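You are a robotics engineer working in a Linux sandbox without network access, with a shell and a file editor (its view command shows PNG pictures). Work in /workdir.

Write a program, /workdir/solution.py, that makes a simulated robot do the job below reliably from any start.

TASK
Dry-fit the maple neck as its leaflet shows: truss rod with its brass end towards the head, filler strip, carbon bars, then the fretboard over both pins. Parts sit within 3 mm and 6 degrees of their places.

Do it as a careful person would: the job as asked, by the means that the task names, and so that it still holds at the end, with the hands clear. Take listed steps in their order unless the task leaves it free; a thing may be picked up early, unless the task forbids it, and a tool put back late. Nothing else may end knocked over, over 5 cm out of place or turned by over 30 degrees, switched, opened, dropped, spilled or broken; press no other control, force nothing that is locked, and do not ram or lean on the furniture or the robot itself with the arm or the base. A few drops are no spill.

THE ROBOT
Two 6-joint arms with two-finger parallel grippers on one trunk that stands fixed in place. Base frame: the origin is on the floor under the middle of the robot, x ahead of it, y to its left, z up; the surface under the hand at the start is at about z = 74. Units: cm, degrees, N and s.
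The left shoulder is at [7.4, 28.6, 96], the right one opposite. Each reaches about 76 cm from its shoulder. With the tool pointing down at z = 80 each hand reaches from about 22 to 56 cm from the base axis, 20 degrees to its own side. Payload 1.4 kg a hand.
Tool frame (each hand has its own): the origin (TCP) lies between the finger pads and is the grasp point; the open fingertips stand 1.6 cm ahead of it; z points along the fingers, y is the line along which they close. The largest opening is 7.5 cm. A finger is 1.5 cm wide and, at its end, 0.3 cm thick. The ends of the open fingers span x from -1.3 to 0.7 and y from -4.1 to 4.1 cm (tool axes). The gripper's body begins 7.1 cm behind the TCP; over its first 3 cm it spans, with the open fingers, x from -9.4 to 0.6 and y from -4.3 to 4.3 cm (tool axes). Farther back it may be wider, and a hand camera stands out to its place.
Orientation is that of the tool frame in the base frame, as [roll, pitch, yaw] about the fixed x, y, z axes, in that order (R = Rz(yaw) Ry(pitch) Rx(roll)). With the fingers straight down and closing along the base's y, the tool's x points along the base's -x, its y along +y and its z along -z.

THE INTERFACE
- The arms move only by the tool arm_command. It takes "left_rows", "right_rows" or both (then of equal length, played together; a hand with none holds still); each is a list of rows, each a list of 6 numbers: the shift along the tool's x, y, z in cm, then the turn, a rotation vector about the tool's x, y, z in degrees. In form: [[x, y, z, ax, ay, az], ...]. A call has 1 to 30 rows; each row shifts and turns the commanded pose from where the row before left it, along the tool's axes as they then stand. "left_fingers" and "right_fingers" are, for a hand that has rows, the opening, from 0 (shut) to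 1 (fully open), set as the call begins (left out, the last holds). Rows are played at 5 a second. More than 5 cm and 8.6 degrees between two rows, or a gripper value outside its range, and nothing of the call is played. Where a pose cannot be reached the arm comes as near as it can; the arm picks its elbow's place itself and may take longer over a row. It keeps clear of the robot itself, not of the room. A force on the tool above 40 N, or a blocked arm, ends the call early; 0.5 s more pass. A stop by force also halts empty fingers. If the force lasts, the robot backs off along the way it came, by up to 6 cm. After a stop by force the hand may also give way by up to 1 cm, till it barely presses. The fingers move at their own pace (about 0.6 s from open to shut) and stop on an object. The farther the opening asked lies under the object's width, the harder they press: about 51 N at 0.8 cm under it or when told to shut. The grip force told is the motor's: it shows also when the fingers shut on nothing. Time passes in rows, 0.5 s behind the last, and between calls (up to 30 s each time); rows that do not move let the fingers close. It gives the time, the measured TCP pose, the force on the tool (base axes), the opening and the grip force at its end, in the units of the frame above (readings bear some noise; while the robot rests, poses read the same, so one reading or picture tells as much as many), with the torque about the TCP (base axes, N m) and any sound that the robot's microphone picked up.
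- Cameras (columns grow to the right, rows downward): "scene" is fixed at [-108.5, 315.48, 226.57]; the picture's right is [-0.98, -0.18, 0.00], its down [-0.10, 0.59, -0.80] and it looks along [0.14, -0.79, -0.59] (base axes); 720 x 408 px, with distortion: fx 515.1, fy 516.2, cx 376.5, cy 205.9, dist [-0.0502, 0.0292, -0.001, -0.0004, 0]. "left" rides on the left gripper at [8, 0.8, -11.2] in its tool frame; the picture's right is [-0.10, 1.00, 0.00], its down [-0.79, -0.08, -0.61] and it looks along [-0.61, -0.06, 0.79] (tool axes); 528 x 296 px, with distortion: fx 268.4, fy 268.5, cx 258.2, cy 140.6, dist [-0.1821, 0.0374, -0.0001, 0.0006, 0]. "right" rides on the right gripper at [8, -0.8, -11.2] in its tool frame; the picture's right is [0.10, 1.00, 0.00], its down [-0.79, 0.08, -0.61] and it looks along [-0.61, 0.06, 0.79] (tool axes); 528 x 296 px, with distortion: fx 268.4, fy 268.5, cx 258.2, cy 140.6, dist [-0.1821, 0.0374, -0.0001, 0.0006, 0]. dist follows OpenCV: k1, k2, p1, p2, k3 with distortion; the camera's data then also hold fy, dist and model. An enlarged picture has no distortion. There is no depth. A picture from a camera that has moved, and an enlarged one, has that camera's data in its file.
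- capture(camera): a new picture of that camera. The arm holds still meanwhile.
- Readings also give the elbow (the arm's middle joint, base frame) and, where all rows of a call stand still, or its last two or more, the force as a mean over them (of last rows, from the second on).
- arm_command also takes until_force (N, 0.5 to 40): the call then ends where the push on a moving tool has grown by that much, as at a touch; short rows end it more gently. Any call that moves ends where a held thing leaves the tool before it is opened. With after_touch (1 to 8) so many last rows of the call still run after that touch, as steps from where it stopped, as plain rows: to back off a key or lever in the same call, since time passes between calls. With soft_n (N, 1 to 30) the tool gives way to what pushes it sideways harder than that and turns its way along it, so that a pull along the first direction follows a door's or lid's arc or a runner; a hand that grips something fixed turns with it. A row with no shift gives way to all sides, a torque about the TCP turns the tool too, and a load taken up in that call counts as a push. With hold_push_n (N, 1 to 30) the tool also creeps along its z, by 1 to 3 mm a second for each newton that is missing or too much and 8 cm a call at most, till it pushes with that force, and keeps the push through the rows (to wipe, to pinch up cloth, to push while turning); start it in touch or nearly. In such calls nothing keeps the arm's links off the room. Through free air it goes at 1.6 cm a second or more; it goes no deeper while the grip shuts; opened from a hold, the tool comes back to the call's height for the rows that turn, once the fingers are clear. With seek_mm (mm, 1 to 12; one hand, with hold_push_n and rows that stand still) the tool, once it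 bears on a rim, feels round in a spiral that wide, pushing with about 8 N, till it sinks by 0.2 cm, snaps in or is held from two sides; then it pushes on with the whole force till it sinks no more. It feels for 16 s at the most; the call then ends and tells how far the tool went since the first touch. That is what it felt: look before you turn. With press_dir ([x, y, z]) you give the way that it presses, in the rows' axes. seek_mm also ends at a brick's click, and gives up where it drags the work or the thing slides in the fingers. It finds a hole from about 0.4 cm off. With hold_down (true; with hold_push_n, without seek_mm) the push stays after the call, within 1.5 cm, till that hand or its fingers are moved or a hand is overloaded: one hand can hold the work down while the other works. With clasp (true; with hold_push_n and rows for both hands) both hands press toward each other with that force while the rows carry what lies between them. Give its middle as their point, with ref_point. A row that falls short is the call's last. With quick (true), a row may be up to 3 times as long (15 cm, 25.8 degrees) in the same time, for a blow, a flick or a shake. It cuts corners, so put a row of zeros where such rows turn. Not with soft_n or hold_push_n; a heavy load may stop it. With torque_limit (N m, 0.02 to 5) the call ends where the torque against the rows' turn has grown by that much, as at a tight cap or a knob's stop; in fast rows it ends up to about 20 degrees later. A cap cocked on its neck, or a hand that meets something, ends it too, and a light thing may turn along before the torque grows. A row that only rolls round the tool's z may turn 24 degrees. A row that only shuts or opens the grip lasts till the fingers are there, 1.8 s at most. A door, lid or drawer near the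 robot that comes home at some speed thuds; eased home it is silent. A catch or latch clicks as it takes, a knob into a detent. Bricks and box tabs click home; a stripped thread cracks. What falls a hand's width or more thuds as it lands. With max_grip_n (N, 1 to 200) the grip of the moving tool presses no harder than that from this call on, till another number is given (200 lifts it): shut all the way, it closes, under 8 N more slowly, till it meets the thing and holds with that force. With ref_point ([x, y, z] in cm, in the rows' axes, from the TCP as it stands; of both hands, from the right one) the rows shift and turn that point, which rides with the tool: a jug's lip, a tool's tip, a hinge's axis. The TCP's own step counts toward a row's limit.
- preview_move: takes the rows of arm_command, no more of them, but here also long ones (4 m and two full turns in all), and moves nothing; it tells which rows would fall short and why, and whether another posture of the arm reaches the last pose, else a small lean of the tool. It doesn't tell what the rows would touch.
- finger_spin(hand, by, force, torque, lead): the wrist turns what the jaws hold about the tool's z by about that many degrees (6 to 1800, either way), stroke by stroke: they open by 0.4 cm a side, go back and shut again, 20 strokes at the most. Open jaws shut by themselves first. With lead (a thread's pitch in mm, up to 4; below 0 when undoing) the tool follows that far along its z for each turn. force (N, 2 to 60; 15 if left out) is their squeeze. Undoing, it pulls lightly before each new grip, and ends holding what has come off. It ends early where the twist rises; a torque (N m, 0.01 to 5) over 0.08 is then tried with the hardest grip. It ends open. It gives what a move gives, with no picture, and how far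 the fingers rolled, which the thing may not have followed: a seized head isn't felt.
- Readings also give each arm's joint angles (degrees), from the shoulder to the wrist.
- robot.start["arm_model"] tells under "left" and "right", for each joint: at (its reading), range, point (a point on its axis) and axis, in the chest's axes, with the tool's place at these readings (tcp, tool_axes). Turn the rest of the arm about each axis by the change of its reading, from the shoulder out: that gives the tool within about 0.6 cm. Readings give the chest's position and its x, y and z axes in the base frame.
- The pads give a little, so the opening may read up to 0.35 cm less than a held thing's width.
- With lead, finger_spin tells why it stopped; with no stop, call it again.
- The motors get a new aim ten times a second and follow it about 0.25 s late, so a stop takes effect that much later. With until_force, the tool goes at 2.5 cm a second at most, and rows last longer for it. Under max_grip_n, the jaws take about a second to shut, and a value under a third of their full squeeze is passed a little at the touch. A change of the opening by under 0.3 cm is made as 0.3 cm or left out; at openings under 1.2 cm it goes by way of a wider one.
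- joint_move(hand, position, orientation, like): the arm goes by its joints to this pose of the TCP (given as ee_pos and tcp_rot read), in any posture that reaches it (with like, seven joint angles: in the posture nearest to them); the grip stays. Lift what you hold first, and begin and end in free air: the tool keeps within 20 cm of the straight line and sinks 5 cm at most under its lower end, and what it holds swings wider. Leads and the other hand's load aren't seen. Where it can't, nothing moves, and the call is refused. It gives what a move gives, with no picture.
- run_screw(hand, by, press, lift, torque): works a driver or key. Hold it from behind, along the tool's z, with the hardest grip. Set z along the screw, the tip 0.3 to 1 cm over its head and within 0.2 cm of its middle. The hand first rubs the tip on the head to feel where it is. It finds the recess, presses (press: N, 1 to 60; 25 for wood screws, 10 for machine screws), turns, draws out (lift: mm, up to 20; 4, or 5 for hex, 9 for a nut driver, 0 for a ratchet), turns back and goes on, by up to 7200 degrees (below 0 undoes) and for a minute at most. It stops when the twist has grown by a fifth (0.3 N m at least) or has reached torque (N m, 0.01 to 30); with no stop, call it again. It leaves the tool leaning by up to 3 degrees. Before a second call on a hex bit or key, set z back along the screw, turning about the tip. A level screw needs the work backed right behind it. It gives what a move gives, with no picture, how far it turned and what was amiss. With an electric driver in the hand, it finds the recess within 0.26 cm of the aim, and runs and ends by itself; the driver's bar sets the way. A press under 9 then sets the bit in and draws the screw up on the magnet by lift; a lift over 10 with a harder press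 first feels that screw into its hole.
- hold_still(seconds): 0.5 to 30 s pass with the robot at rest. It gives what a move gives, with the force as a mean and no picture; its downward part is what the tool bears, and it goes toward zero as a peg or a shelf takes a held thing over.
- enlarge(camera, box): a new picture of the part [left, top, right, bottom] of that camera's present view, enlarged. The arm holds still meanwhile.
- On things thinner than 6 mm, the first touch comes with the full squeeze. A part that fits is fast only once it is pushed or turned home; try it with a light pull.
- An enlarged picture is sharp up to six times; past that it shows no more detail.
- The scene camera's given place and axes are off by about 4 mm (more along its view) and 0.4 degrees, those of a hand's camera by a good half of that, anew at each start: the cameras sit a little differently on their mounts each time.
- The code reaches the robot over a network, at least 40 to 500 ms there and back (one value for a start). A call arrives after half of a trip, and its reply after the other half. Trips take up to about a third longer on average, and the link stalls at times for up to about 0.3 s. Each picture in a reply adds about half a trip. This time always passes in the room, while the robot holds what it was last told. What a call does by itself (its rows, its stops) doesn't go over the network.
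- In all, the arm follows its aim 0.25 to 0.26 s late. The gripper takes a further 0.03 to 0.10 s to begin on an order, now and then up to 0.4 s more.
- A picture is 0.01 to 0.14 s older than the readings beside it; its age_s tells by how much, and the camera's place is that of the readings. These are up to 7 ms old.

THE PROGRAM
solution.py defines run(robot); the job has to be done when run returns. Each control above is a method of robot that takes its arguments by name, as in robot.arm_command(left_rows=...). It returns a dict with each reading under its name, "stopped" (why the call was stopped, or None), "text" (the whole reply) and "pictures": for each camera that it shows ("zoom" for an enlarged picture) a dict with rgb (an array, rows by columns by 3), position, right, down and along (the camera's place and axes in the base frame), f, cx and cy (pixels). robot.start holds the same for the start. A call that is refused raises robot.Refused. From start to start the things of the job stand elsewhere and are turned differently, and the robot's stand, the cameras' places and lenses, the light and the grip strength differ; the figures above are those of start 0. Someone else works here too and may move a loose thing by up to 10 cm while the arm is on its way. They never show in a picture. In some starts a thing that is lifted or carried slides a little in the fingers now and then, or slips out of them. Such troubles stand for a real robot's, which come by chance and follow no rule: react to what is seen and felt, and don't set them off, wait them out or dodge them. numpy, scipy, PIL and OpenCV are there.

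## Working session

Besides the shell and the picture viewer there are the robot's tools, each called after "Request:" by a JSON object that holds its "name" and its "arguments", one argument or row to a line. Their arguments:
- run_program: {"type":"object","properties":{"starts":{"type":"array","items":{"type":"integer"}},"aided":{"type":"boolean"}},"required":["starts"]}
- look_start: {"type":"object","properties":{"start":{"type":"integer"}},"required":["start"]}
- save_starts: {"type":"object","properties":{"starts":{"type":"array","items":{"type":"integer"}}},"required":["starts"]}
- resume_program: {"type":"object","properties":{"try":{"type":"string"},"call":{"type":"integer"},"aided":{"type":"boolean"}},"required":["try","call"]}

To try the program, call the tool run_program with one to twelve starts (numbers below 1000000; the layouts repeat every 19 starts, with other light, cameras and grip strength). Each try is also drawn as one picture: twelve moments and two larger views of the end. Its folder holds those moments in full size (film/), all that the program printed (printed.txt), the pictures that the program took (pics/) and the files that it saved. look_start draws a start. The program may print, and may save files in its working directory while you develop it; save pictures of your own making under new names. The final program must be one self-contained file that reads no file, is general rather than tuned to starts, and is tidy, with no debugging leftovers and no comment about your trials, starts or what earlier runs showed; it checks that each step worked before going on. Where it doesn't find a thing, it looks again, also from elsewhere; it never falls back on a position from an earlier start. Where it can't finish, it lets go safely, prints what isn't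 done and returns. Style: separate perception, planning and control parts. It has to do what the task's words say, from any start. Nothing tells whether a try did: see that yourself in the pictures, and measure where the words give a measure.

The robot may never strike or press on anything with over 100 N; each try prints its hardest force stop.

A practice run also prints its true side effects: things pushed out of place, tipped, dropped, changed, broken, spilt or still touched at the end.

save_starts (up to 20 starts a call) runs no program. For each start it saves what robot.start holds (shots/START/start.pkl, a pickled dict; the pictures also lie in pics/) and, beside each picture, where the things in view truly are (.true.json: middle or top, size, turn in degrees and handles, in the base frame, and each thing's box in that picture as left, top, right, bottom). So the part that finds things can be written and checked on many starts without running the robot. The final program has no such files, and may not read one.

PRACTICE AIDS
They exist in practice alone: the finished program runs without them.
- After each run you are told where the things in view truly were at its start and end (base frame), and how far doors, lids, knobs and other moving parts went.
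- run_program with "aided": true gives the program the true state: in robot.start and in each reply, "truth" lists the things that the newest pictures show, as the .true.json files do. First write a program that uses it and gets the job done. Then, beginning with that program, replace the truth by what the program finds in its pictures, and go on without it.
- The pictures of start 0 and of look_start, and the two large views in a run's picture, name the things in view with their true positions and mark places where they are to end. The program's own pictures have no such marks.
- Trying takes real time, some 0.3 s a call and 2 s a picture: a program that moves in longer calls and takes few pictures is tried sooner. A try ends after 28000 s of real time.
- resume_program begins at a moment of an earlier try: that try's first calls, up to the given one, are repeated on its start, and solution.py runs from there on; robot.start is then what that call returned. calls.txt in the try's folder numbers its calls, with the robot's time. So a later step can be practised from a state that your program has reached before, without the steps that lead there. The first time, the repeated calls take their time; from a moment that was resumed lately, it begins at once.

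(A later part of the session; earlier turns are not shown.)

```bash
cd /workdir; ls; ls dev; wc -l dev/c*.py; cat dev/c1_geom.py dev/c2_models.py
```

```text
dev
mont.py
montage.py
pics
runs
shots
solution.py
start0
v
__pycache__
ba0.pkl
ba0.py
ba1.pkl
ba1.py
board0.pkl
build.py
c1_geom.py
c2_models.py
c3_vision.py
c4_belief.py
c5_find.py
c6_plan.py
c7_control.py
c8_survey.py
c9_job.py
cc.py
core.py
core_old.py
dbg.py
ed.py
err0.py
fit0.py
harness.py
init.pkl
jc.py
kin.py
lib.py
ml.py
o1.py
o2.py
o3.py
o4.py
o5.py
o6.py
o7.py
old_job.txt
sh.py
sol_stub.py
t1.py
t2.py
t3.py
t4.py
t5.py
t6.py
t7.py
tr.py
tx.py
vis.py
   195 dev/c1_geom.py
   140 dev/c2_models.py
   170 dev/c3_vision.py
   230 dev/c4_belief.py
   133 dev/c5_find.py
   167 dev/c6_plan.py
   124 dev/c7_control.py
   124 dev/c8_survey.py
   335 dev/c9_job.py
    16 dev/cc.py
  1618 dev/core.py
  1272 dev/core_old.py
  4524 total
import itertools

import cv2
import numpy as np
from scipy.optimize import lsq_linear
from scipy.spatial import ConvexHull
from scipy.spatial.transform import Rotation

rad = np.radians
HANDS = ("left", "right")
X_AXIS, Y_AXIS, Z_AXIS = np.eye(3)


# ======================================================================================
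# Geometry (cm and radians; poses are 4 x 4 matrices, twists are (shift, turn))
# ======================================================================================

CROSS = np.array([np.cross(np.eye(3), axis) for axis in np.eye(3)]).reshape(3, 9)


def skew(v):
    return (v @ CROSS).reshape(3, 3)


def rotation(vector):
    vector = np.asarray(vector, float)
    angle = np.linalg.norm(vector, axis=-1)[..., None, None]
    k = (vector @ CROSS).reshape(*vector.shape[:-1], 3, 3) / (angle + 1e-30)
    return np.eye(3) + np.sin(angle) * k + (1 - np.cos(angle)) * k @ k


def turn_of(matrix):
    return Rotation.from_matrix(matrix[..., :3, :3]).as_rotvec()


def pose_of(matrix, shift):
    pose = np.zeros((*np.broadcast_shapes(np.shape(matrix)[:-2], np.shape(shift)[:-1]), 4, 4))
    pose[..., :3, :3], pose[..., :3, 3], pose[..., 3, 3] = matrix, shift, 1
    return pose


def frame(shift=(0, 0, 0), turn=(0, 0, 0)):
    return pose_of(turn if np.ndim(turn) == 2 else rotation(turn), shift)


def inverse(pose):
    matrix = np.swapaxes(pose[..., :3, :3], -1, -2)
    return pose_of(matrix, -(matrix @ pose[..., :3, 3:])[..., 0])


def apply(pose, points):
    shift = pose[:3, 3] if pose.ndim == 2 else pose[..., None, :3, 3]
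    return np.asarray(points, float) @ np.swapaxes(pose[..., :3, :3], -1, -2) + shift


def turned_about(point, matrix):
    return pose_of(matrix, point - matrix @ point)


def adjoint(pose):
    """Maps a twist in the pose's own axes to a twist about the base's origin."""
    r = pose[:3, :3]
    return np.block([[r, skew(pose[:3, 3]) @ r], [np.zeros((3, 3)), r]])


def unit(v):
    return v / (np.linalg.norm(v, axis=-1, keepdims=True) + 1e-12)


def heading(pose):
    return np.arctan2(pose[1, 0], pose[0, 0])


class Hull:
    """A convex solid."""

    def __init__(self, corners):
        self.corners = np.asarray(corners, float)
        planes = ConvexHull(self.corners).equations
        self.planes = planes[np.unique(planes.round(5), axis=0, return_index=True)[1]]

    def blocks(self, eye, points, margin):
        """Which lines of sight from eye to the points pass within margin of the solid."""
        start = self.planes[:, :3] @ eye + self.planes[:, 3] - margin
        rate = (points - eye) @ self.planes[:, :3].T
        at = -start / np.where(np.abs(rate) < 1e-9, 1e-9, rate)
        enter = np.where(rate < 0, at, 0).max(axis=1)
        leave = np.where(rate >= 0, at, 1).min(axis=1)
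        return np.maximum(enter, 0) < np.minimum(leave, 1)

    def distance(self, points):
        """A lower bound of the points' distance; negative inside."""
        return (points @ self.planes[:, :3].T + self.planes[:, 3]).max(axis=-1)


def box(xs, ys, zs):
    return Hull([(x, y, z) for x in xs for y in ys for z in zs])


class Chain:
    """Forward and inverse kinematics of one arm. Postures and poses may come in arrays of any shape."""

    MOVING = [0, 1, 3, 4, 5, 6]
    LEVEL = rad([0, 0, 90, 0, 90, 0])  # the upper arm stands upright, and the forearm and the tool point ahead
    MASSES = np.array([0, 1.47, 0.98, 0.46, 0.4, 0.8])
    HAND_BALLS = np.array([(-4.5, 0, -14, 4.5), (-4.5, -3.5, -8.5, 5), (-4.5, 3.5, -8.5, 5), (3, 0, -12.5, 3),
                           (8, 0, -12, 3.2), (-1.2, -3.3, -2.5, 2.8), (-1.2, 3.3, -2.5, 2.8), (0, -3, 0.5, 1.5),
                           (0, 3, 0.5, 1.5)])

    def __init__(self, start, hand):
        model = start["arm_model"][hand]
        chest = frame(start["chest position"], Rotation.from_matrix(np.transpose(start["chest axes"])).as_matrix())
        self.low, self.high = (rad(model["range"])[self.MOVING] + rad([3, -3])).T
        self.low[2] = max(self.low[2], rad(24))  # the elbow stays on one side of its straight position
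        self.home = rad(model["at"])[self.MOVING]
        self.points = apply(chest, model["point"])[self.MOVING]
        self.axes = unit(np.array(model["axis"])[self.MOVING]) @ chest[:3, :3].T
        self.tool = chest @ frame(model["tcp"], Rotation.from_matrix(np.transpose(model["tool_axes"])).as_matrix())
        self.tool, self.points, self.axes = self.links(self.LEVEL)
        self.home = self.LEVEL

    def links(self, q):
        """The tool's pose, and a point and the direction of each joint's axis."""
        turns = rotation((q - self.home)[..., None] * self.axes)
        pose, points, axes = np.broadcast_to(np.eye(4), (*q.shape[:-1], 4, 4)), [], []
        for joint, (point, axis) in enumerate(zip(self.points, self.axes)):
            points.append(pose[..., :3, :3] @ point + pose[..., :3, 3])
            axes.append(pose[..., :3, :3] @ axis)
            pose = pose @ turned_about(point, turns[..., joint, :, :])
        return pose @ self.tool, np.stack(points, axis=-2), np.stack(axes, axis=-2)

    def forward(self, q):
        return self.links(q)[0]

    def twists(self, q):
        """The tool's twist, about the base's origin, for each joint."""
        _, points, axes = self.links(q)
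        return np.c_[np.cross(points, axes), axes].T

    def inverse(self, tool):
        """The posture for a tool pose, in closed form; NaN where the arm is too short."""
        p, axes = self.points, self.axes
        wrist = p[5] + (p[4] - p[5]) @ axes[5] * axes[5]
        upper, fore, last = (complex(*(b - a)[::2]) for a, b in ((p[1], p[2]), (p[2], p[3]), (p[3], wrist)))
        goal = tool[..., :3, :3] @ apply(inverse(self.tool), wrist) + tool[..., :3, 3] - p[0]
        yaw = np.arctan2(goal[..., 1], goal[..., 0])
        turn = rotation(-yaw[..., None] * Z_AXIS) @ tool[..., :3, :3]
        pitch, swing = np.arctan2(turn[..., 2, 2], turn[..., 0, 2]), np.arcsin(np.clip(turn[..., 1, 2], -1, 1))
        reach = (np.hypot(goal[..., 0], goal[..., 1]) + 1j * goal[..., 2] - complex(*(p[1] - p[0])[::2])
                 - last * np.exp(1j * pitch))
        cosine = (abs(reach) ** 2 - abs(upper) ** 2 - abs(fore) ** 2) / (2 * abs(upper * fore))
        bend = np.arccos(np.where(np.abs(cosine) <= 1, cosine, np.nan))
        elbow = bend + np.angle(fore / upper)
        shoulder = np.angle((upper + fore * np.exp(-1j * elbow)) * np.conj(reach))
        roll = np.arctan2(turn[..., 1, 0], turn[..., 1, 1])
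        signs = np.sign([axes[0, 2], 1, 1, 1, axes[4, 2], axes[5, 0]])
        angles = np.stack([yaw, shoulder, elbow, -pitch - shoulder - elbow, swing, roll], axis=-1)
        return self.LEVEL + signs * ((angles + np.pi) % (2 * np.pi) - np.pi)

    def room(self, q):
        """How far each joint is from its nearer limit; negative beyond it."""
        return np.nan_to_num(np.minimum(q - self.low, self.high - q), nan=-1)

    def weight_torques(self, q):
        tool, p, axes = self.links(q)
        centres = np.concatenate([(p[..., :-1, :] + p[..., 1:, :]) / 2, (2 * p[..., 5:, :] + tool[..., None, :3, 3]) / 3], -2)
        carried = np.triu(np.tile(self.MASSES, (6, 1)))
        levers = carried @ centres - carried.sum(axis=1)[:, None] * p
        return (axes * np.cross(levers, -0.0981 * Z_AXIS)).sum(axis=-1)

    def balls(self, q):
        """Spheres (x, y, z, radius) that enclose the arm (the first twelve), its gripper and its camera."""
        tool, p, _ = self.links(q)
        along = np.r_[np.linspace(1, 3, 11), 4]
        links = np.maximum(1 - np.abs(along[:, None] - np.arange(6)), 0) @ p
        centres = np.concatenate([links, apply(tool, self.HAND_BALLS[:, :3])], axis=-2)
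        radii = np.broadcast_to(np.r_[[4.5] * 12, self.HAND_BALLS[:, 3]], centres.shape[:-1])
        return np.concatenate([centres, radii[..., None]], axis=-1)


def clearance(balls, others):
    """The least gap between each set of spheres and the other spheres."""
    others = others.reshape(-1, 4)
    squares = (balls[..., None, :3] ** 2).sum(axis=-1) + (others[:, :3] ** 2).sum(axis=1) - 2 * balls[..., :3] @ others[:, :3].T
    return (np.sqrt(np.abs(squares)) - balls[..., 3:] - others[:, 3]).min(axis=(-2, -1))


def pointing_down(facing, lean=0.0, roll=0.0):
    """A tool orientation: the camera faces this heading, the fingers lean toward it and roll round it."""
    turns = [rotation(np.multiply.outer(*pair)) for pair in ((facing, Z_AXIS), (roll, X_AXIS), (lean, -Y_AXIS))]
    return turns[0] @ turns[1] @ turns[2] @ np.diag([-1.0, 1, -1])


def raised(pose, height):
    return frame(height * Z_AXIS) @ pose


# ======================================================================================
# Models of the things. The neck, the board and each strip have their own frame:
# x toward the head, z up, the origin on the top face.
# ======================================================================================

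TABLE_Z = 74.0
REST_HEIGHT = 1.2       # the rests hold the parts this far over the table
NECK_HEIGHT = 3.4       # the neck's top face over the table
NECK_LENGTH = 46.0
SIDE_CHANNEL_Y = 1.38
PINS = np.array([(-21.8, 1.9, 0.0), (21.5, -1.5, 0.0)])  # at the heel and at the head
PIN_HEIGHT = 0.62
SLEEVE_X, NUT_X = -1.1, 20.55  # the middles of the truss rod's blue sleeve and of its brass end
DOTS = [(14.57, 0), (8.63, 0), (3.34, 0), (-1.37, 0), (-7.5, 1.1), (-7.5, -1.1), (-12.64, 0), (-15.6, 0), (-18.24, 0)]
TIP_Z = 1.6             # the fingertips ahead of the TCP
TIP_X = (-0.5, 0.6)     # the span of their flat end
FULL_GAP = 7.5

# How the colour (red, green, blue) changes across an edge, toward its left.
ANY_STEP, BRIGHTER, BLUER, YELLOWER = np.array([(0, 0, 0), (0.4, 0.5, 0.1), (-0.7, 0, 0.7), (0.6, 0, -0.6)])


class Shape:
    """The edges of a rigid thing that show in pictures, and the solids that hide what lies behind."""

    def __init__(self, tolerance, solids=(), finest=np.inf):
        self.tolerance = tolerance  # how far the real edges may lie from these
        self.finest = finest        # edges this close to each other have to show apart
        self.solids = list(solids)
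        self.points, self.along, self.inward, self.step = np.zeros((4, 0, 3))
        self.faces = np.zeros((0, 2, 3))
        self.edge, self.long = np.zeros(0, int), np.zeros(0, bool)

    def add(self, points, along, faces, step, long):
        count = len(points)
        along = np.broadcast_to(along, (count, 3))
        self.points = np.r_[self.points, points]
        self.along = np.r_[self.along, along]
        self.inward = np.r_[self.inward, np.cross(faces[0], along)]
        self.faces = np.r_[self.faces, np.broadcast_to(faces, (count, 2, 3))]
        self.edge = np.r_[self.edge, np.full(count, self.edge.max(initial=-1) + 1)]
        self.step = np.r_[self.step, np.tile(step, (count, 1))]
        self.long = np.r_[self.long, np.full(count, long)]

    def line(self, a, b, faces=(Z_AXIS, Z_AXIS), step=ANY_STEP):
        """An edge between two faces, of which the first lies on its left."""
        a, b = np.array(a, float), np.array(b, float)
        length = np.linalg.norm(b - a)
        gap = min(0.25 * length, 0.25)
        steps = np.linspace(gap, length - gap, max(3, int(length / 0.12)))
        self.add(a + np.outer(steps / length, b - a), (b - a) / length, faces, step, length > 8)

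    def rim(self, corners):
        """The border of a bright top face, which lies on the left of the way round."""
        for a, b in zip(corners, corners[1:] + corners[:1]):
            self.line((*a, 0), (*b, 0), step=BRIGHTER)

    def ring(self, centre, radius, bright_inside):
        angles = np.linspace(0, 2 * np.pi, 12, endpoint=False)
        outward = np.c_[np.cos(angles), np.sin(angles), 0 * angles]
        self.add((*centre[:2], 0) + radius * outward, np.cross(Z_AXIS, outward) * (1 if bright_inside else -1),
                 (Z_AXIS, Z_AXIS), BRIGHTER, False)

    def slab(self, corners, height):
        """All edges of a flat solid whose top face has these corners, counterclockwise."""
        top = np.array([(*corner, 0.0) for corner in corners])
        down = -height * Z_AXIS
        sides = np.cross(unit(np.roll(top, -1, axis=0) - top), Z_AXIS)
        for a, b, side, side_before in zip(top, np.roll(top, -1, axis=0), sides, np.roll(sides, 1, axis=0)):
            self.line(a, b, (Z_AXIS, side))
            self.line(a + down, b + down, (side, -Z_AXIS))
            self.line(a, a + down, (side, side_before))
        self.solids.append(Hull(np.r_[top, top + down]))


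def rectangle(x0, x1, half_width, y=0.0):
    return [(x0, y - half_width), (x1, y - half_width), (x1, y + half_width), (x0, y + half_width)]


def neck_shape():
    outline = [(23, 2.35), (-23, 3.0), (-23, -3.0), (23, -2.35)]
    shape = Shape(0.008, [Hull([(x, y, z) for x, y in outline for z in (-0.06, -NECK_HEIGHT)])], 0.62)
    slot = [(23, -0.52), (20.4, -0.52), (20.4, -0.36), (-20.6, -0.36), (-20.6, 0.36), (20.4, 0.36), (20.4, 0.52),
            (23, 0.52)]
    shape.rim(outline + slot)
    for y in (-SIDE_CHANNEL_Y, SIDE_CHANNEL_Y):
        shape.rim(rectangle(-18.6, 18.6, 0.31, y)[::-1])
    return shape


def strip_shape(length, width, height):
    shape = Shape(0.025)
    shape.slab(rectangle(-length / 2, length / 2, width / 2), height)
    return shape


def rod_shape():
    shape = Shape(0.03, [box((19.45, 21.65), (-0.4, 0.4), (-0.9, -0.05))])
    shape.slab(rectangle(-21.65, 19.42, 0.31), 0.95)
    for x, step in ((-20.15, BLUER), (17.95, -BLUER), (19.47, YELLOWER)):  # steel, blue sleeve, steel, brass
        shape.line((x, 0.31, 0), (x, -0.31, 0), step=step)
        shape.line((x, -0.31, 0), (x, -0.31, -0.95), (-Y_AXIS, -Y_AXIS), step)
        shape.line((x, 0.31, -0.95), (x, 0.31, 0), (Y_AXIS, Y_AXIS), step)
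    return shape


def board_shape():
    shape = Shape(0.015)
    shape.slab([(23, 2.3), (-23, 2.95), (-23, -2.95), (23, -2.3)], 0.6)
    for dot in DOTS:
        shape.ring(dot, 0.305, True)
    for hole in PINS:
        shape.ring(hole, 0.38, True)
        shape.ring(hole, 0.205, False)
    return shape


def fingertip_shape():
    """The outline of the fully open fingers' ends, as the hand's own camera sees it."""
    shape = Shape(0.008)
    for side in (-1, 1):
        for a, b in (((-0.45, 0, 1.6), (0.5, 0, 1.6)), ((-0.65, 0, 1.48), (-1.95, 0, -0.08)),
                     ((0.6, 0.29, 1.5), (0.6, 0.6, -0.2)), ((0.6, 0.02, 1.6), (0.6, 0.2, 1.6))):
            a, b = ((x, side * (y + 3.785), z) for x, y, z in (a, b))
            shape.line(a, b, (-Z_AXIS, X_AXIS))
    return shape


def finger_solids(side):
    """One finger in the tool's axes, as it stands with the gripper shut."""
    sections = [(TIP_Z, TIP_X[0], 0.28), (-0.5, -2.3, 0.75), (-4.0, -5.2, 2.3), (-7.1, -9.4, 2.4)]
    return [Hull([(x, side * y, z) for z, back, thick in pair for x in (back, 0.6) for y in (0, thick)])
            for pair in zip(sections, sections[1:])]


FINGERS = {side: finger_solids(side) for side in (-1, 1)}
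TRUNK = [box((-15, 16), (-41, 41), (74, 88)), box((0, 12), (-35, 35), (74, 99)), box((-5, 5), (-5, 5), (74, 140))]
GRIPPER_BODY = box((-9.6, 0.8), (-4.6, 4.6), (-13.0, -6.7))
```

```bash
cd /workdir; cat dev/c3_vision.py dev/c4_belief.py
```

```text
# ======================================================================================
# Perception 1: fitting a shape's edges to a picture
# ======================================================================================

class Picture:
    def __init__(self, data):
        self.rgb = cv2.GaussianBlur(np.asarray(data["rgb"], np.float32), (0, 0), 0.7)
        self.size = np.array(self.rgb.shape[1::-1])
        self.focal = np.array([data["f"], data.get("fy") or data["f"]])
        self.centre = np.array([data["cx"], data["cy"]]) - 0.5
        self.dist = data.get("dist")
        axes = np.transpose([data["right"], data["down"], data["along"]])
        self.told_pose = frame(data["position"], Rotation.from_matrix(axes).as_matrix())

    def project(self, points):
        """Pixels of points in the camera's axes; far outside the picture for points out of view."""
        xy = points[..., :2] / np.maximum(points[..., 2:], 1e-3)
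        r2 = (xy ** 2).sum(axis=-1, keepdims=True)
        if self.dist is not None:
            k1, k2, p1, p2, k3 = self.dist
            r = np.minimum(r2, 3.0)
            skewed = 2 * xy * (xy @ [[p2], [p1]]) + r * [p2, p1]
            xy = xy * (1 + r * (k1 + r * (k2 + r * k3))) + skewed
        return np.where((r2 < 3.0) & (points[..., 2:] > 1), xy * self.focal + self.centre, -1e4)

    def contains(self, pixels, border=0):
        return ((pixels >= border) & (pixels <= self.size - 1 - border)).all(axis=-1)

    def colours(self, pixels):
        flat = pixels.reshape(-1, 2).astype(np.float32)
        grid = np.r_[flat, np.zeros((-len(flat) % 500 + 500, 2), np.float32)].reshape(-1, 500, 2)
        found = cv2.remap(self.rgb, grid, None, cv2.INTER_LINEAR, borderMode=cv2.BORDER_REPLICATE)
        return found.reshape(-1, 3)[:len(flat)].reshape(*pixels.shape[:-1], 3)


class EdgeSamples:
    """Spaced points of a shape's visible edges, with the colour steps found across each of them."""

    STEP = 0.5  # pixels between the places tried across an edge

    def __init__(self, picture, shape, pose, hidden):
        """pose is the shape's in the camera's axes; hidden tells which points in these axes are covered."""
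        points = apply(pose, shape.points)
        pixels = picture.project(points)
        facing = np.einsum("nfk,nk->nf", shape.faces @ pose[:3, :3].T, -unit(points)).max(axis=1) > 0.08
        slant = np.abs((np.cross(shape.along, shape.inward) @ pose[:3, :3].T * unit(points)).sum(axis=1))
        resolved = shape.finest * (slant + 1e-9) * picture.focal[0] > 1.6 * points[:, 2]
        index = np.flatnonzero(facing & resolved & picture.contains(pixels, 4))
        walked = np.cumsum(np.minimum(np.linalg.norm(np.diff(pixels[index], axis=0, prepend=0), axis=1), 20))
        spacing = np.where(shape.long[index], 9, 2.5)
        index = index[(np.diff(walked // spacing, prepend=-1) != 0) | (np.diff(shape.edge[index], prepend=-1) != 0)]
        index = index[~hidden(points[index])]

        self.picture, self.shape, self.index, self.count = picture, shape, index, len(index)
        self.pixels, self.long = pixels[index], shape.long[index]
        self.tangents = unit(self.pixels_at(pose, 0.01 * shape.along[index]) - self.pixels)
        self.normals = self.tangents @ [[0, 1], [-1, 0]]
        inward = self.pixels_at(pose, 0.01 * shape.inward[index]) - self.pixels
        self.normals *= np.where((inward * self.normals).sum(axis=1) < 0, -1, 1)[:, None]
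        self.rates = self.rates_at(pose)
        # The points of one edge err together, so a long edge counts as a few independent points only.
        company = np.bincount(shape.edge[index], minlength=1)[shape.edge[index]]
        self.share = np.minimum(1, np.where(self.long, 4, 2) / np.maximum(company, 1))
        self.error = np.hypot(0.3, shape.tolerance * picture.focal[0] / points[index, 2])

    def pixels_at(self, pose, shift=0):
        return self.picture.project(apply(pose, self.shape.points[self.index] + shift))

    def offsets_at(self, pose):
        return ((self.pixels_at(pose) - self.pixels) * self.normals).sum(axis=1)

    def rates_at(self, pose):
        """How far each point moves across its edge, in pixels, for a twist in the shape's axes."""
        here = self.offsets_at(pose)
        slope = np.transpose([((self.pixels_at(pose, 1e-3 * axis) - self.pixels) * self.normals).sum(axis=1) - here
                              for axis in np.eye(3)]) / 1e-3
        return np.c_[slope, np.cross(self.shape.points[self.index], slope)]

    def scan(self, reach):
        """Finds the steps within reach pixels: their strength (0 to 1) and exact offset for each place tried."""
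        half = int(reach / self.STEP) + 3
        self.places = np.arange(-half, half + 1) * self.STEP
        lines = self.pixels[:, None] + self.places[:, None] * self.normals[:, None]
        sideways = (self.tangents * np.where(self.long, 2.0, 0.6)[:, None])[:, None]
        profile = sum(self.picture.colours(lines + k * sideways) for k in (-1, 0, 1)) / 3
        change = np.gradient(profile, self.STEP, axis=1)
        step = self.shape.step[self.index, None]
        slope = np.where(step.any(axis=2), (change * step).sum(axis=2), np.sqrt((change ** 2).mean(axis=2)))
        before, after = np.roll(slope, 1, axis=1), np.roll(slope, -1, axis=1)
        peak = (slope >= before) & (slope > after) & (slope > 1.2) & self.picture.contains(lines, 1)
        peak[:, [0, -1]] = False
        contrast = np.maximum(slope, 0) / (profile.mean(axis=2) + 25)
        self.strength = peak * contrast ** 2 / (contrast ** 2 + 0.05 ** 2)
        self.exact = self.places + peak * self.STEP * (before - after) / 2 / np.minimum(before + after - 2 * slope, -1e-6)

    def pull(self, width):
        """Tables for each place: how much edge lies within about width pixels, and where."""
        kernel = np.exp(-0.5 * ((self.places[:, None] - self.places) / width) ** 2)
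        amount = self.strength @ kernel
        return amount, (self.strength * self.exact) @ kernel / (amount + 1e-9)

    def look_up(self, table, offsets):
        columns = np.clip(np.rint((offsets - self.places[0]) / self.STEP).astype(int), 0, len(self.places) - 1)
        return table[np.arange(self.count), columns]

    def information(self, weights, rates=None):
        rates = self.rates if rates is None else rates
        return rates.T @ (rates * (weights * self.share / self.error ** 2)[:, None])

    def best_twist(self, mean, spread, starts, reach):
        """Draws each start to the edges near it, and gives the twist that then fits best."""
        self.scan(reach)
        twists, prior = starts, np.linalg.inv(spread)
        squares = (self.rates[:, :, None] * self.rates[:, None, :]).reshape(-1, 36)
        finest = max(0.8, np.median(self.error))
        for width in np.geomspace(max(finest, min(reach / 6, 4)), finest, 3):
            amount, target = self.pull(width)
            for _ in range(3):
                offsets = twists @ self.rates.T
                near = self.look_up(amount, offsets)
                weights = near / (near + 0.25) * np.sqrt(self.share) / width ** 2
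                normal = (weights @ squares).reshape(-1, 6, 6) + prior
                drawn = (weights * self.look_up(target, offsets)) @ self.rates + prior @ mean
                twists = np.linalg.solve(normal, drawn[..., None])[..., 0]
        fit = np.minimum(self.look_up(amount, twists @ self.rates.T), 1) @ np.sqrt(self.share)
        return twists[np.argmax(fit - 0.25 * (((twists - mean) @ prior) * (twists - mean)).sum(axis=1))]

    def match(self):
        """Pairs each point with the step that lies on it, if there is one."""
        self.scan(3 * self.error.max() + 1)
        closeness = self.strength * np.exp(-0.5 * (self.exact / (0.5 + self.error[:, None])) ** 2)
        rows, columns = np.arange(self.count), closeness.argmax(axis=1)
        self.found, self.weights = self.exact[rows, columns], closeness[rows, columns]
        self.quality, self.end_quality = self.matched(self.index >= 0), self.matched(~self.long)
        self.evidence = np.sqrt(self.share) @ (np.minimum(1, 2.5 * self.weights) - 0.6)

    def matched(self, chosen):
        """The share of these points that lie on a step; NaN if they are too few to tell."""
        if chosen.sum() < 8:
            return np.nan
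        return np.average(np.minimum(1, 2.5 * self.weights[chosen]), weights=np.sqrt(self.share[chosen]))


def fit_shape(picture, shape, pose, spread, hidden):
    """The shape's pose that fits the picture best, near pose (spread: covariance of a twist), and its matches."""
    random = np.random.default_rng(0)
    best, open_spread = pose, spread
    for _ in range(4):
        samples = EdgeSamples(picture, shape, best, hidden)
        if samples.count < 8:
            return None, None
        doubt = np.sqrt(((samples.rates @ open_spread) * samples.rates).sum(axis=1))
        reach = np.clip(3 * np.percentile(doubt, 95) + 2, 4, 70)
        starts = random.multivariate_normal(np.zeros(6), 1.5 * open_spread, int(np.clip(12 * reach - 40, 4, 400)))
        starts[0] = 0
        back = inverse(best) @ pose
        twist = samples.best_twist(np.r_[back[:3, 3], turn_of(back)], spread, starts, reach)
        best = best @ frame(twist[:3], twist[3:])
        if reach < 6:
            break
        # The long edges are now in place; what they leave open is searched again.
        open_spread = np.linalg.inv(np.linalg.inv(open_spread) + 0.02 * samples.information(samples.long)
                                    + 1e-3 * samples.information(~samples.long))
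    samples = EdgeSamples(picture, shape, best, hidden)
    if samples.count < 8:
        return None, None
    samples.match()
    return best, samples


# ======================================================================================
# Perception 2: one estimate (a Kalman filter) of the arms' errors and the things' poses
# ======================================================================================

ABSENT, SIDES, WHOLE = range(3)  # what a picture shows of a thing: nothing, its long edges, or an end too


class Body:
    """A rigid thing. Its pose is anchor, in its holder's tool axes or the base's, changed by a twist of the state."""

    def __init__(self, name, kind, shape, size=(0, 0, 0), seat=(0, 0, 0), depth=0.0, balance=0.0):
        self.name, self.kind, self.shape = name, kind, shape
        self.length, self.width, self.height = size
        self.seat = np.array(seat, float)  # where its origin belongs, in the neck's axes
        self.depth = depth                 # how far the fingertips reach down its sides
        self.balance = balance             # the x of its centre of mass
        self.anchor, self.holder, self.slot = None, None, None
        self.fitted = False

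    def axis(self, count=15):
        return np.linspace(-0.5, 0.5, count)[:, None] * self.length * X_AXIS


class ArmState:
    """What the robot reports of one arm, and where its errors lie in the state."""

    SIZE = 30

    def __init__(self, start, hand, first):
        self.hand, self.chain = hand, Chain(start, hand)
        self.offsets, self.sag, self.play, self.slack, self.mount = (
            slice(k, k + 6) for k in range(first, first + self.SIZE, 6))
        self.side = np.zeros(6)  # the way that each joint last turned
        self.read(start)
        self.picture = self.lens = Picture(start["pictures"][hand])
        self.told_mount = inverse(self.told) @ self.picture.told_pose
        self.tips = Body("fingertips", "fingertips", fingertip_shape())
        self.tips.anchor, self.tips.holder = np.eye(4), hand

    def read(self, reply):
        turn = Rotation.from_euler("xyz", reply[self.hand + "_tcp_rot"], degrees=True).as_matrix()
        self.told = frame(reply[self.hand + "_ee_pos"], turn)
        self.motors = rad(reply[self.hand + "_joint angles"])[Chain.MOVING]
        self.gap = reply[self.hand + "_finger_gap"]


class Belief:
    OFFSET = rad([2.0, 1.5, 1.5, 3.0, 3.0, 3.0])        # joint zero errors
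    SAG = rad([0.0, 0.17, 0.1, 0.3, 0.5, 0.0])          # bending for each N m of weight
    SAG_DOUBT = rad([0.01, 0.15, 0.2, 0.5, 1.0, 0.3])
    SLACK = rad([0.2, 0, 0, 0, 0.03, 0.03])             # how far a link stays behind its motor
    SLACK_DOUBT = rad([0.08, 0.01, 0.01, 0.01, 0.08, 0.08])
    PLAY = rad([0.13, 0.08, 0.1, 0.15, 0.15, 0.18])     # the part that changes from move to move
    MOUNT = np.r_[[0.2] * 3, rad([0.3] * 3)]

    def __init__(self, start, bodies):
        self.arms = {hand: ArmState(start, hand, ArmState.SIZE * k) for k, hand in enumerate(HANDS)}
        self.bodies = bodies
        for k, body in enumerate(bodies):
            body.slot = slice(2 * ArmState.SIZE + 6 * k, 2 * ArmState.SIZE + 6 * k + 6)
        self.state = np.zeros(bodies[-1].slot.stop)
        self.spread = np.eye(len(self.state))
        for arm in self.arms.values():
            self.state[arm.sag], self.state[arm.slack] = self.SAG, self.SLACK
            for slot, doubt in ((arm.offsets, self.OFFSET), (arm.sag, self.SAG_DOUBT), (arm.play, self.PLAY),
                                (arm.slack, self.SLACK_DOUBT), (arm.mount, self.MOUNT)):
                self.spread[slot, slot] = np.diag(doubt ** 2)

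    # ---- the arms

    def read(self, reply):
        for arm in self.arms.values():
            before = arm.motors
            arm.read(reply)
            self.shake(arm.hand, np.exp(-np.abs(arm.motors - before).max() / rad(3)))

    def shake(self, hand, kept, scale=1):
        """Keeps only this share of what is known of the arm's play."""
        play = self.arms[hand].play
        self.state[play] *= kept
        self.spread[play] *= kept
        self.spread[:, play] *= kept
        self.spread[play, play] += np.diag((1 - kept ** 2) * (scale * self.PLAY) ** 2)

    def joints(self, hand):
        """The arm's posture: the motors' readings without the slack."""
        arm = self.arms[hand]
        return arm.motors - self.state[arm.slack] * arm.side

    def true_joints(self, hand, joints=None):
        arm = self.arms[hand]
        joints = self.joints(hand) if joints is None else joints
        return joints + self.state[arm.offsets] + self.state[arm.play] + self.state[arm.sag] * arm.chain.weight_torques(joints)

    def tool(self, hand):
        arm = self.arms[hand]
        true, read = arm.chain.forward(np.array([self.true_joints(hand), arm.motors]))
        return true @ inverse(read) @ arm.told

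    def mount(self, hand):
        arm = self.arms[hand]
        return arm.told_mount @ frame(*self.state[arm.mount].reshape(2, 3))

    def camera(self, hand):
        return self.tool(hand) @ self.mount(hand)

    def tool_rates(self, hand):
        """The twist of the tool, about the base's origin, for each entry of the state."""
        arm = self.arms[hand]
        rates, twists = np.zeros((6, len(self.state))), arm.chain.twists(self.true_joints(hand))
        rates[:, arm.offsets] = rates[:, arm.play] = twists
        rates[:, arm.sag] = twists * arm.chain.weight_torques(arm.motors)
        rates[:, arm.slack] = -twists * arm.side
        return rates

    # ---- the things

    def local(self, body):
        return body.anchor @ frame(*self.state[body.slot].reshape(2, 3)) if body.slot else body.anchor

    def pose(self, body):
        return self.tool(body.holder) @ self.local(body) if body.holder else self.local(body)

    def body_rates(self, body):
        rates = self.tool_rates(body.holder) if body.holder else np.zeros((6, len(self.state)))
        if body.slot:
            rates[:, body.slot] += adjoint(self.pose(body))
        return rates

    def put(self, body, pose, doubt):
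        """Forgets what was known of the body; it is now thought to lie at pose."""
        body.anchor, body.holder = pose, None
        self.state[body.slot] = self.spread[body.slot] = self.spread[:, body.slot] = 0
        self.loosen(body, doubt)

    def loosen(self, body, doubt):
        """The body may have moved by about so many cm along and degrees round its own axes."""
        self.spread[body.slot, body.slot] += np.diag(np.r_[doubt[:3], rad(doubt[3:])] ** 2 + 1e-10)

    def hand_over(self, body, holder):
        """From now on the body moves with this hand, or (None) stays where it is."""
        pose, rates = self.pose(body), self.body_rates(body)
        change = np.eye(len(self.state))
        change[body.slot] = adjoint(inverse(pose)) @ (rates - self.tool_rates(holder) if holder else rates)
        self.spread = change @ self.spread @ change.T
        body.anchor, body.holder = inverse(self.tool(holder)) @ pose if holder else pose, holder
        self.state[body.slot] = 0

    def learn(self, rates, surprise, doubt):
        """Takes in a measurement that is linear in the state."""
        gain = self.spread @ rates.T @ np.linalg.inv(rates @ self.spread @ rates.T + np.diag(np.square(doubt)))
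        self.state = self.state + gain @ surprise
        self.spread = self.spread - gain @ rates @ self.spread

    # ---- pictures

    def take(self, hand, data):
        arm = self.arms[hand]
        arm.picture = Picture(data)
        arm.told = arm.picture.told_pose @ inverse(arm.told_mount)
        return arm.picture

    def hider(self, hand, bodies=()):
        """A test of which points, in the axes of this hand's camera, are covered by the robot or by these things."""
        camera = self.camera(hand)
        solids = [(self.pose(body), solid, 0.03) for body in bodies for solid in body.shape.solids]
        for arm in self.arms.values():
            tool, margin = self.tool(arm.hand), 0.15 if arm.hand == hand else 0.4
            solids.append((tool, GRIPPER_BODY, margin))
            solids += [(tool @ frame(side * arm.gap / 2 * Y_AXIS), solid, margin)
                       for side in FINGERS for solid in FINGERS[side]]
        solids = [(inverse(pose) @ camera, solid, margin) for pose, solid, margin in solids]

        balls = np.concatenate([arm.chain.balls(self.true_joints(arm.hand))[:12 if arm.hand == hand else 17]
                                for arm in self.arms.values()])
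        centres = apply(inverse(camera), balls[:, :3])

        def hidden(points):
            nearest = np.clip(unit(points) @ centres.T, 0, np.linalg.norm(points, axis=1, keepdims=True))
            by_arms = ((centres ** 2).sum(axis=1) - 2 * nearest * (unit(points) @ centres.T) + nearest ** 2 < balls[:, 3] ** 2)
            by_solids = [solid.blocks(pose[:3, 3], apply(pose, points), margin) for pose, solid, margin in solids]
            return by_arms.any(axis=1) | np.any(by_solids, axis=0)
        return hidden

    def relative(self, hand, body):
        """The body's pose in the camera's axes, and its twist there for each entry of the state."""
        pose, camera = self.pose(body), self.camera(hand)
        rates = self.body_rates(body) - self.tool_rates(hand)
        rates[:, self.arms[hand].mount] -= adjoint(camera)
        return inverse(camera) @ pose, adjoint(inverse(pose)) @ rates

    def match(self, hand, body, slide=0.0):
        """Seeks the body's edges in the hand's last picture, as far out as it is in doubt."""
        pose, rates = self.relative(hand, body)
        spread = rates @ self.spread @ rates.T + np.diag([slide ** 2, 0, 0, 0, 0, 0]) + 1e-9 * np.eye(6)
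        others = [other for other in self.bodies if other is not body and other.anchor is not None and not other.fitted]
        hidden = self.hider(hand, others) if body.slot else lambda points: np.zeros(len(points), bool)
        return fit_shape(self.arms[hand].picture, body.shape, pose, spread, hidden)[1]

    def absorb(self, hand, body, samples):
        """Corrects the estimate by matched edges."""
        before = self.state
        for round_ in range(5):
            pose, rates = self.relative(hand, body)
            miss = samples.found - samples.offsets_at(pose)
            weights = samples.weights / (1 + (miss / (2 * samples.error)) ** 2) if round_ > 1 else samples.weights
            moves = samples.rates_at(pose)
            information = samples.information(weights, moves)
            wanted = moves.T @ (weights * samples.share / samples.error ** 2 * miss)
            gain = self.spread @ rates.T @ np.linalg.inv(np.eye(6) + information @ rates @ self.spread @ rates.T)
            self.state = before + gain @ (wanted + information @ rates @ (self.state - before))
        self.spread = self.spread - gain @ information @ rates @ self.spread
        self.spread = (self.spread + self.spread.T) / 2

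    def observe(self, hand, body, enough):
        """Fits the body in the hand's last picture, and tells what of it is there; None if it is out of view."""
        samples = self.match(hand, body)
        if samples is None:
            return None
        if samples.quality < enough:
            return ABSENT
        if body.kind != "neck" and samples.end_quality < 0.4:
            slid = self.match(hand, body, 1.0)
            if slid is not None and slid.quality >= enough and slid.end_quality > 0.5:
                self.loosen(body, (1.0, 0, 0, 0, 0, 0))
                samples = slid
        self.absorb(hand, body, samples)
        return WHOLE if samples.end_quality >= 0.4 else SIDES
```

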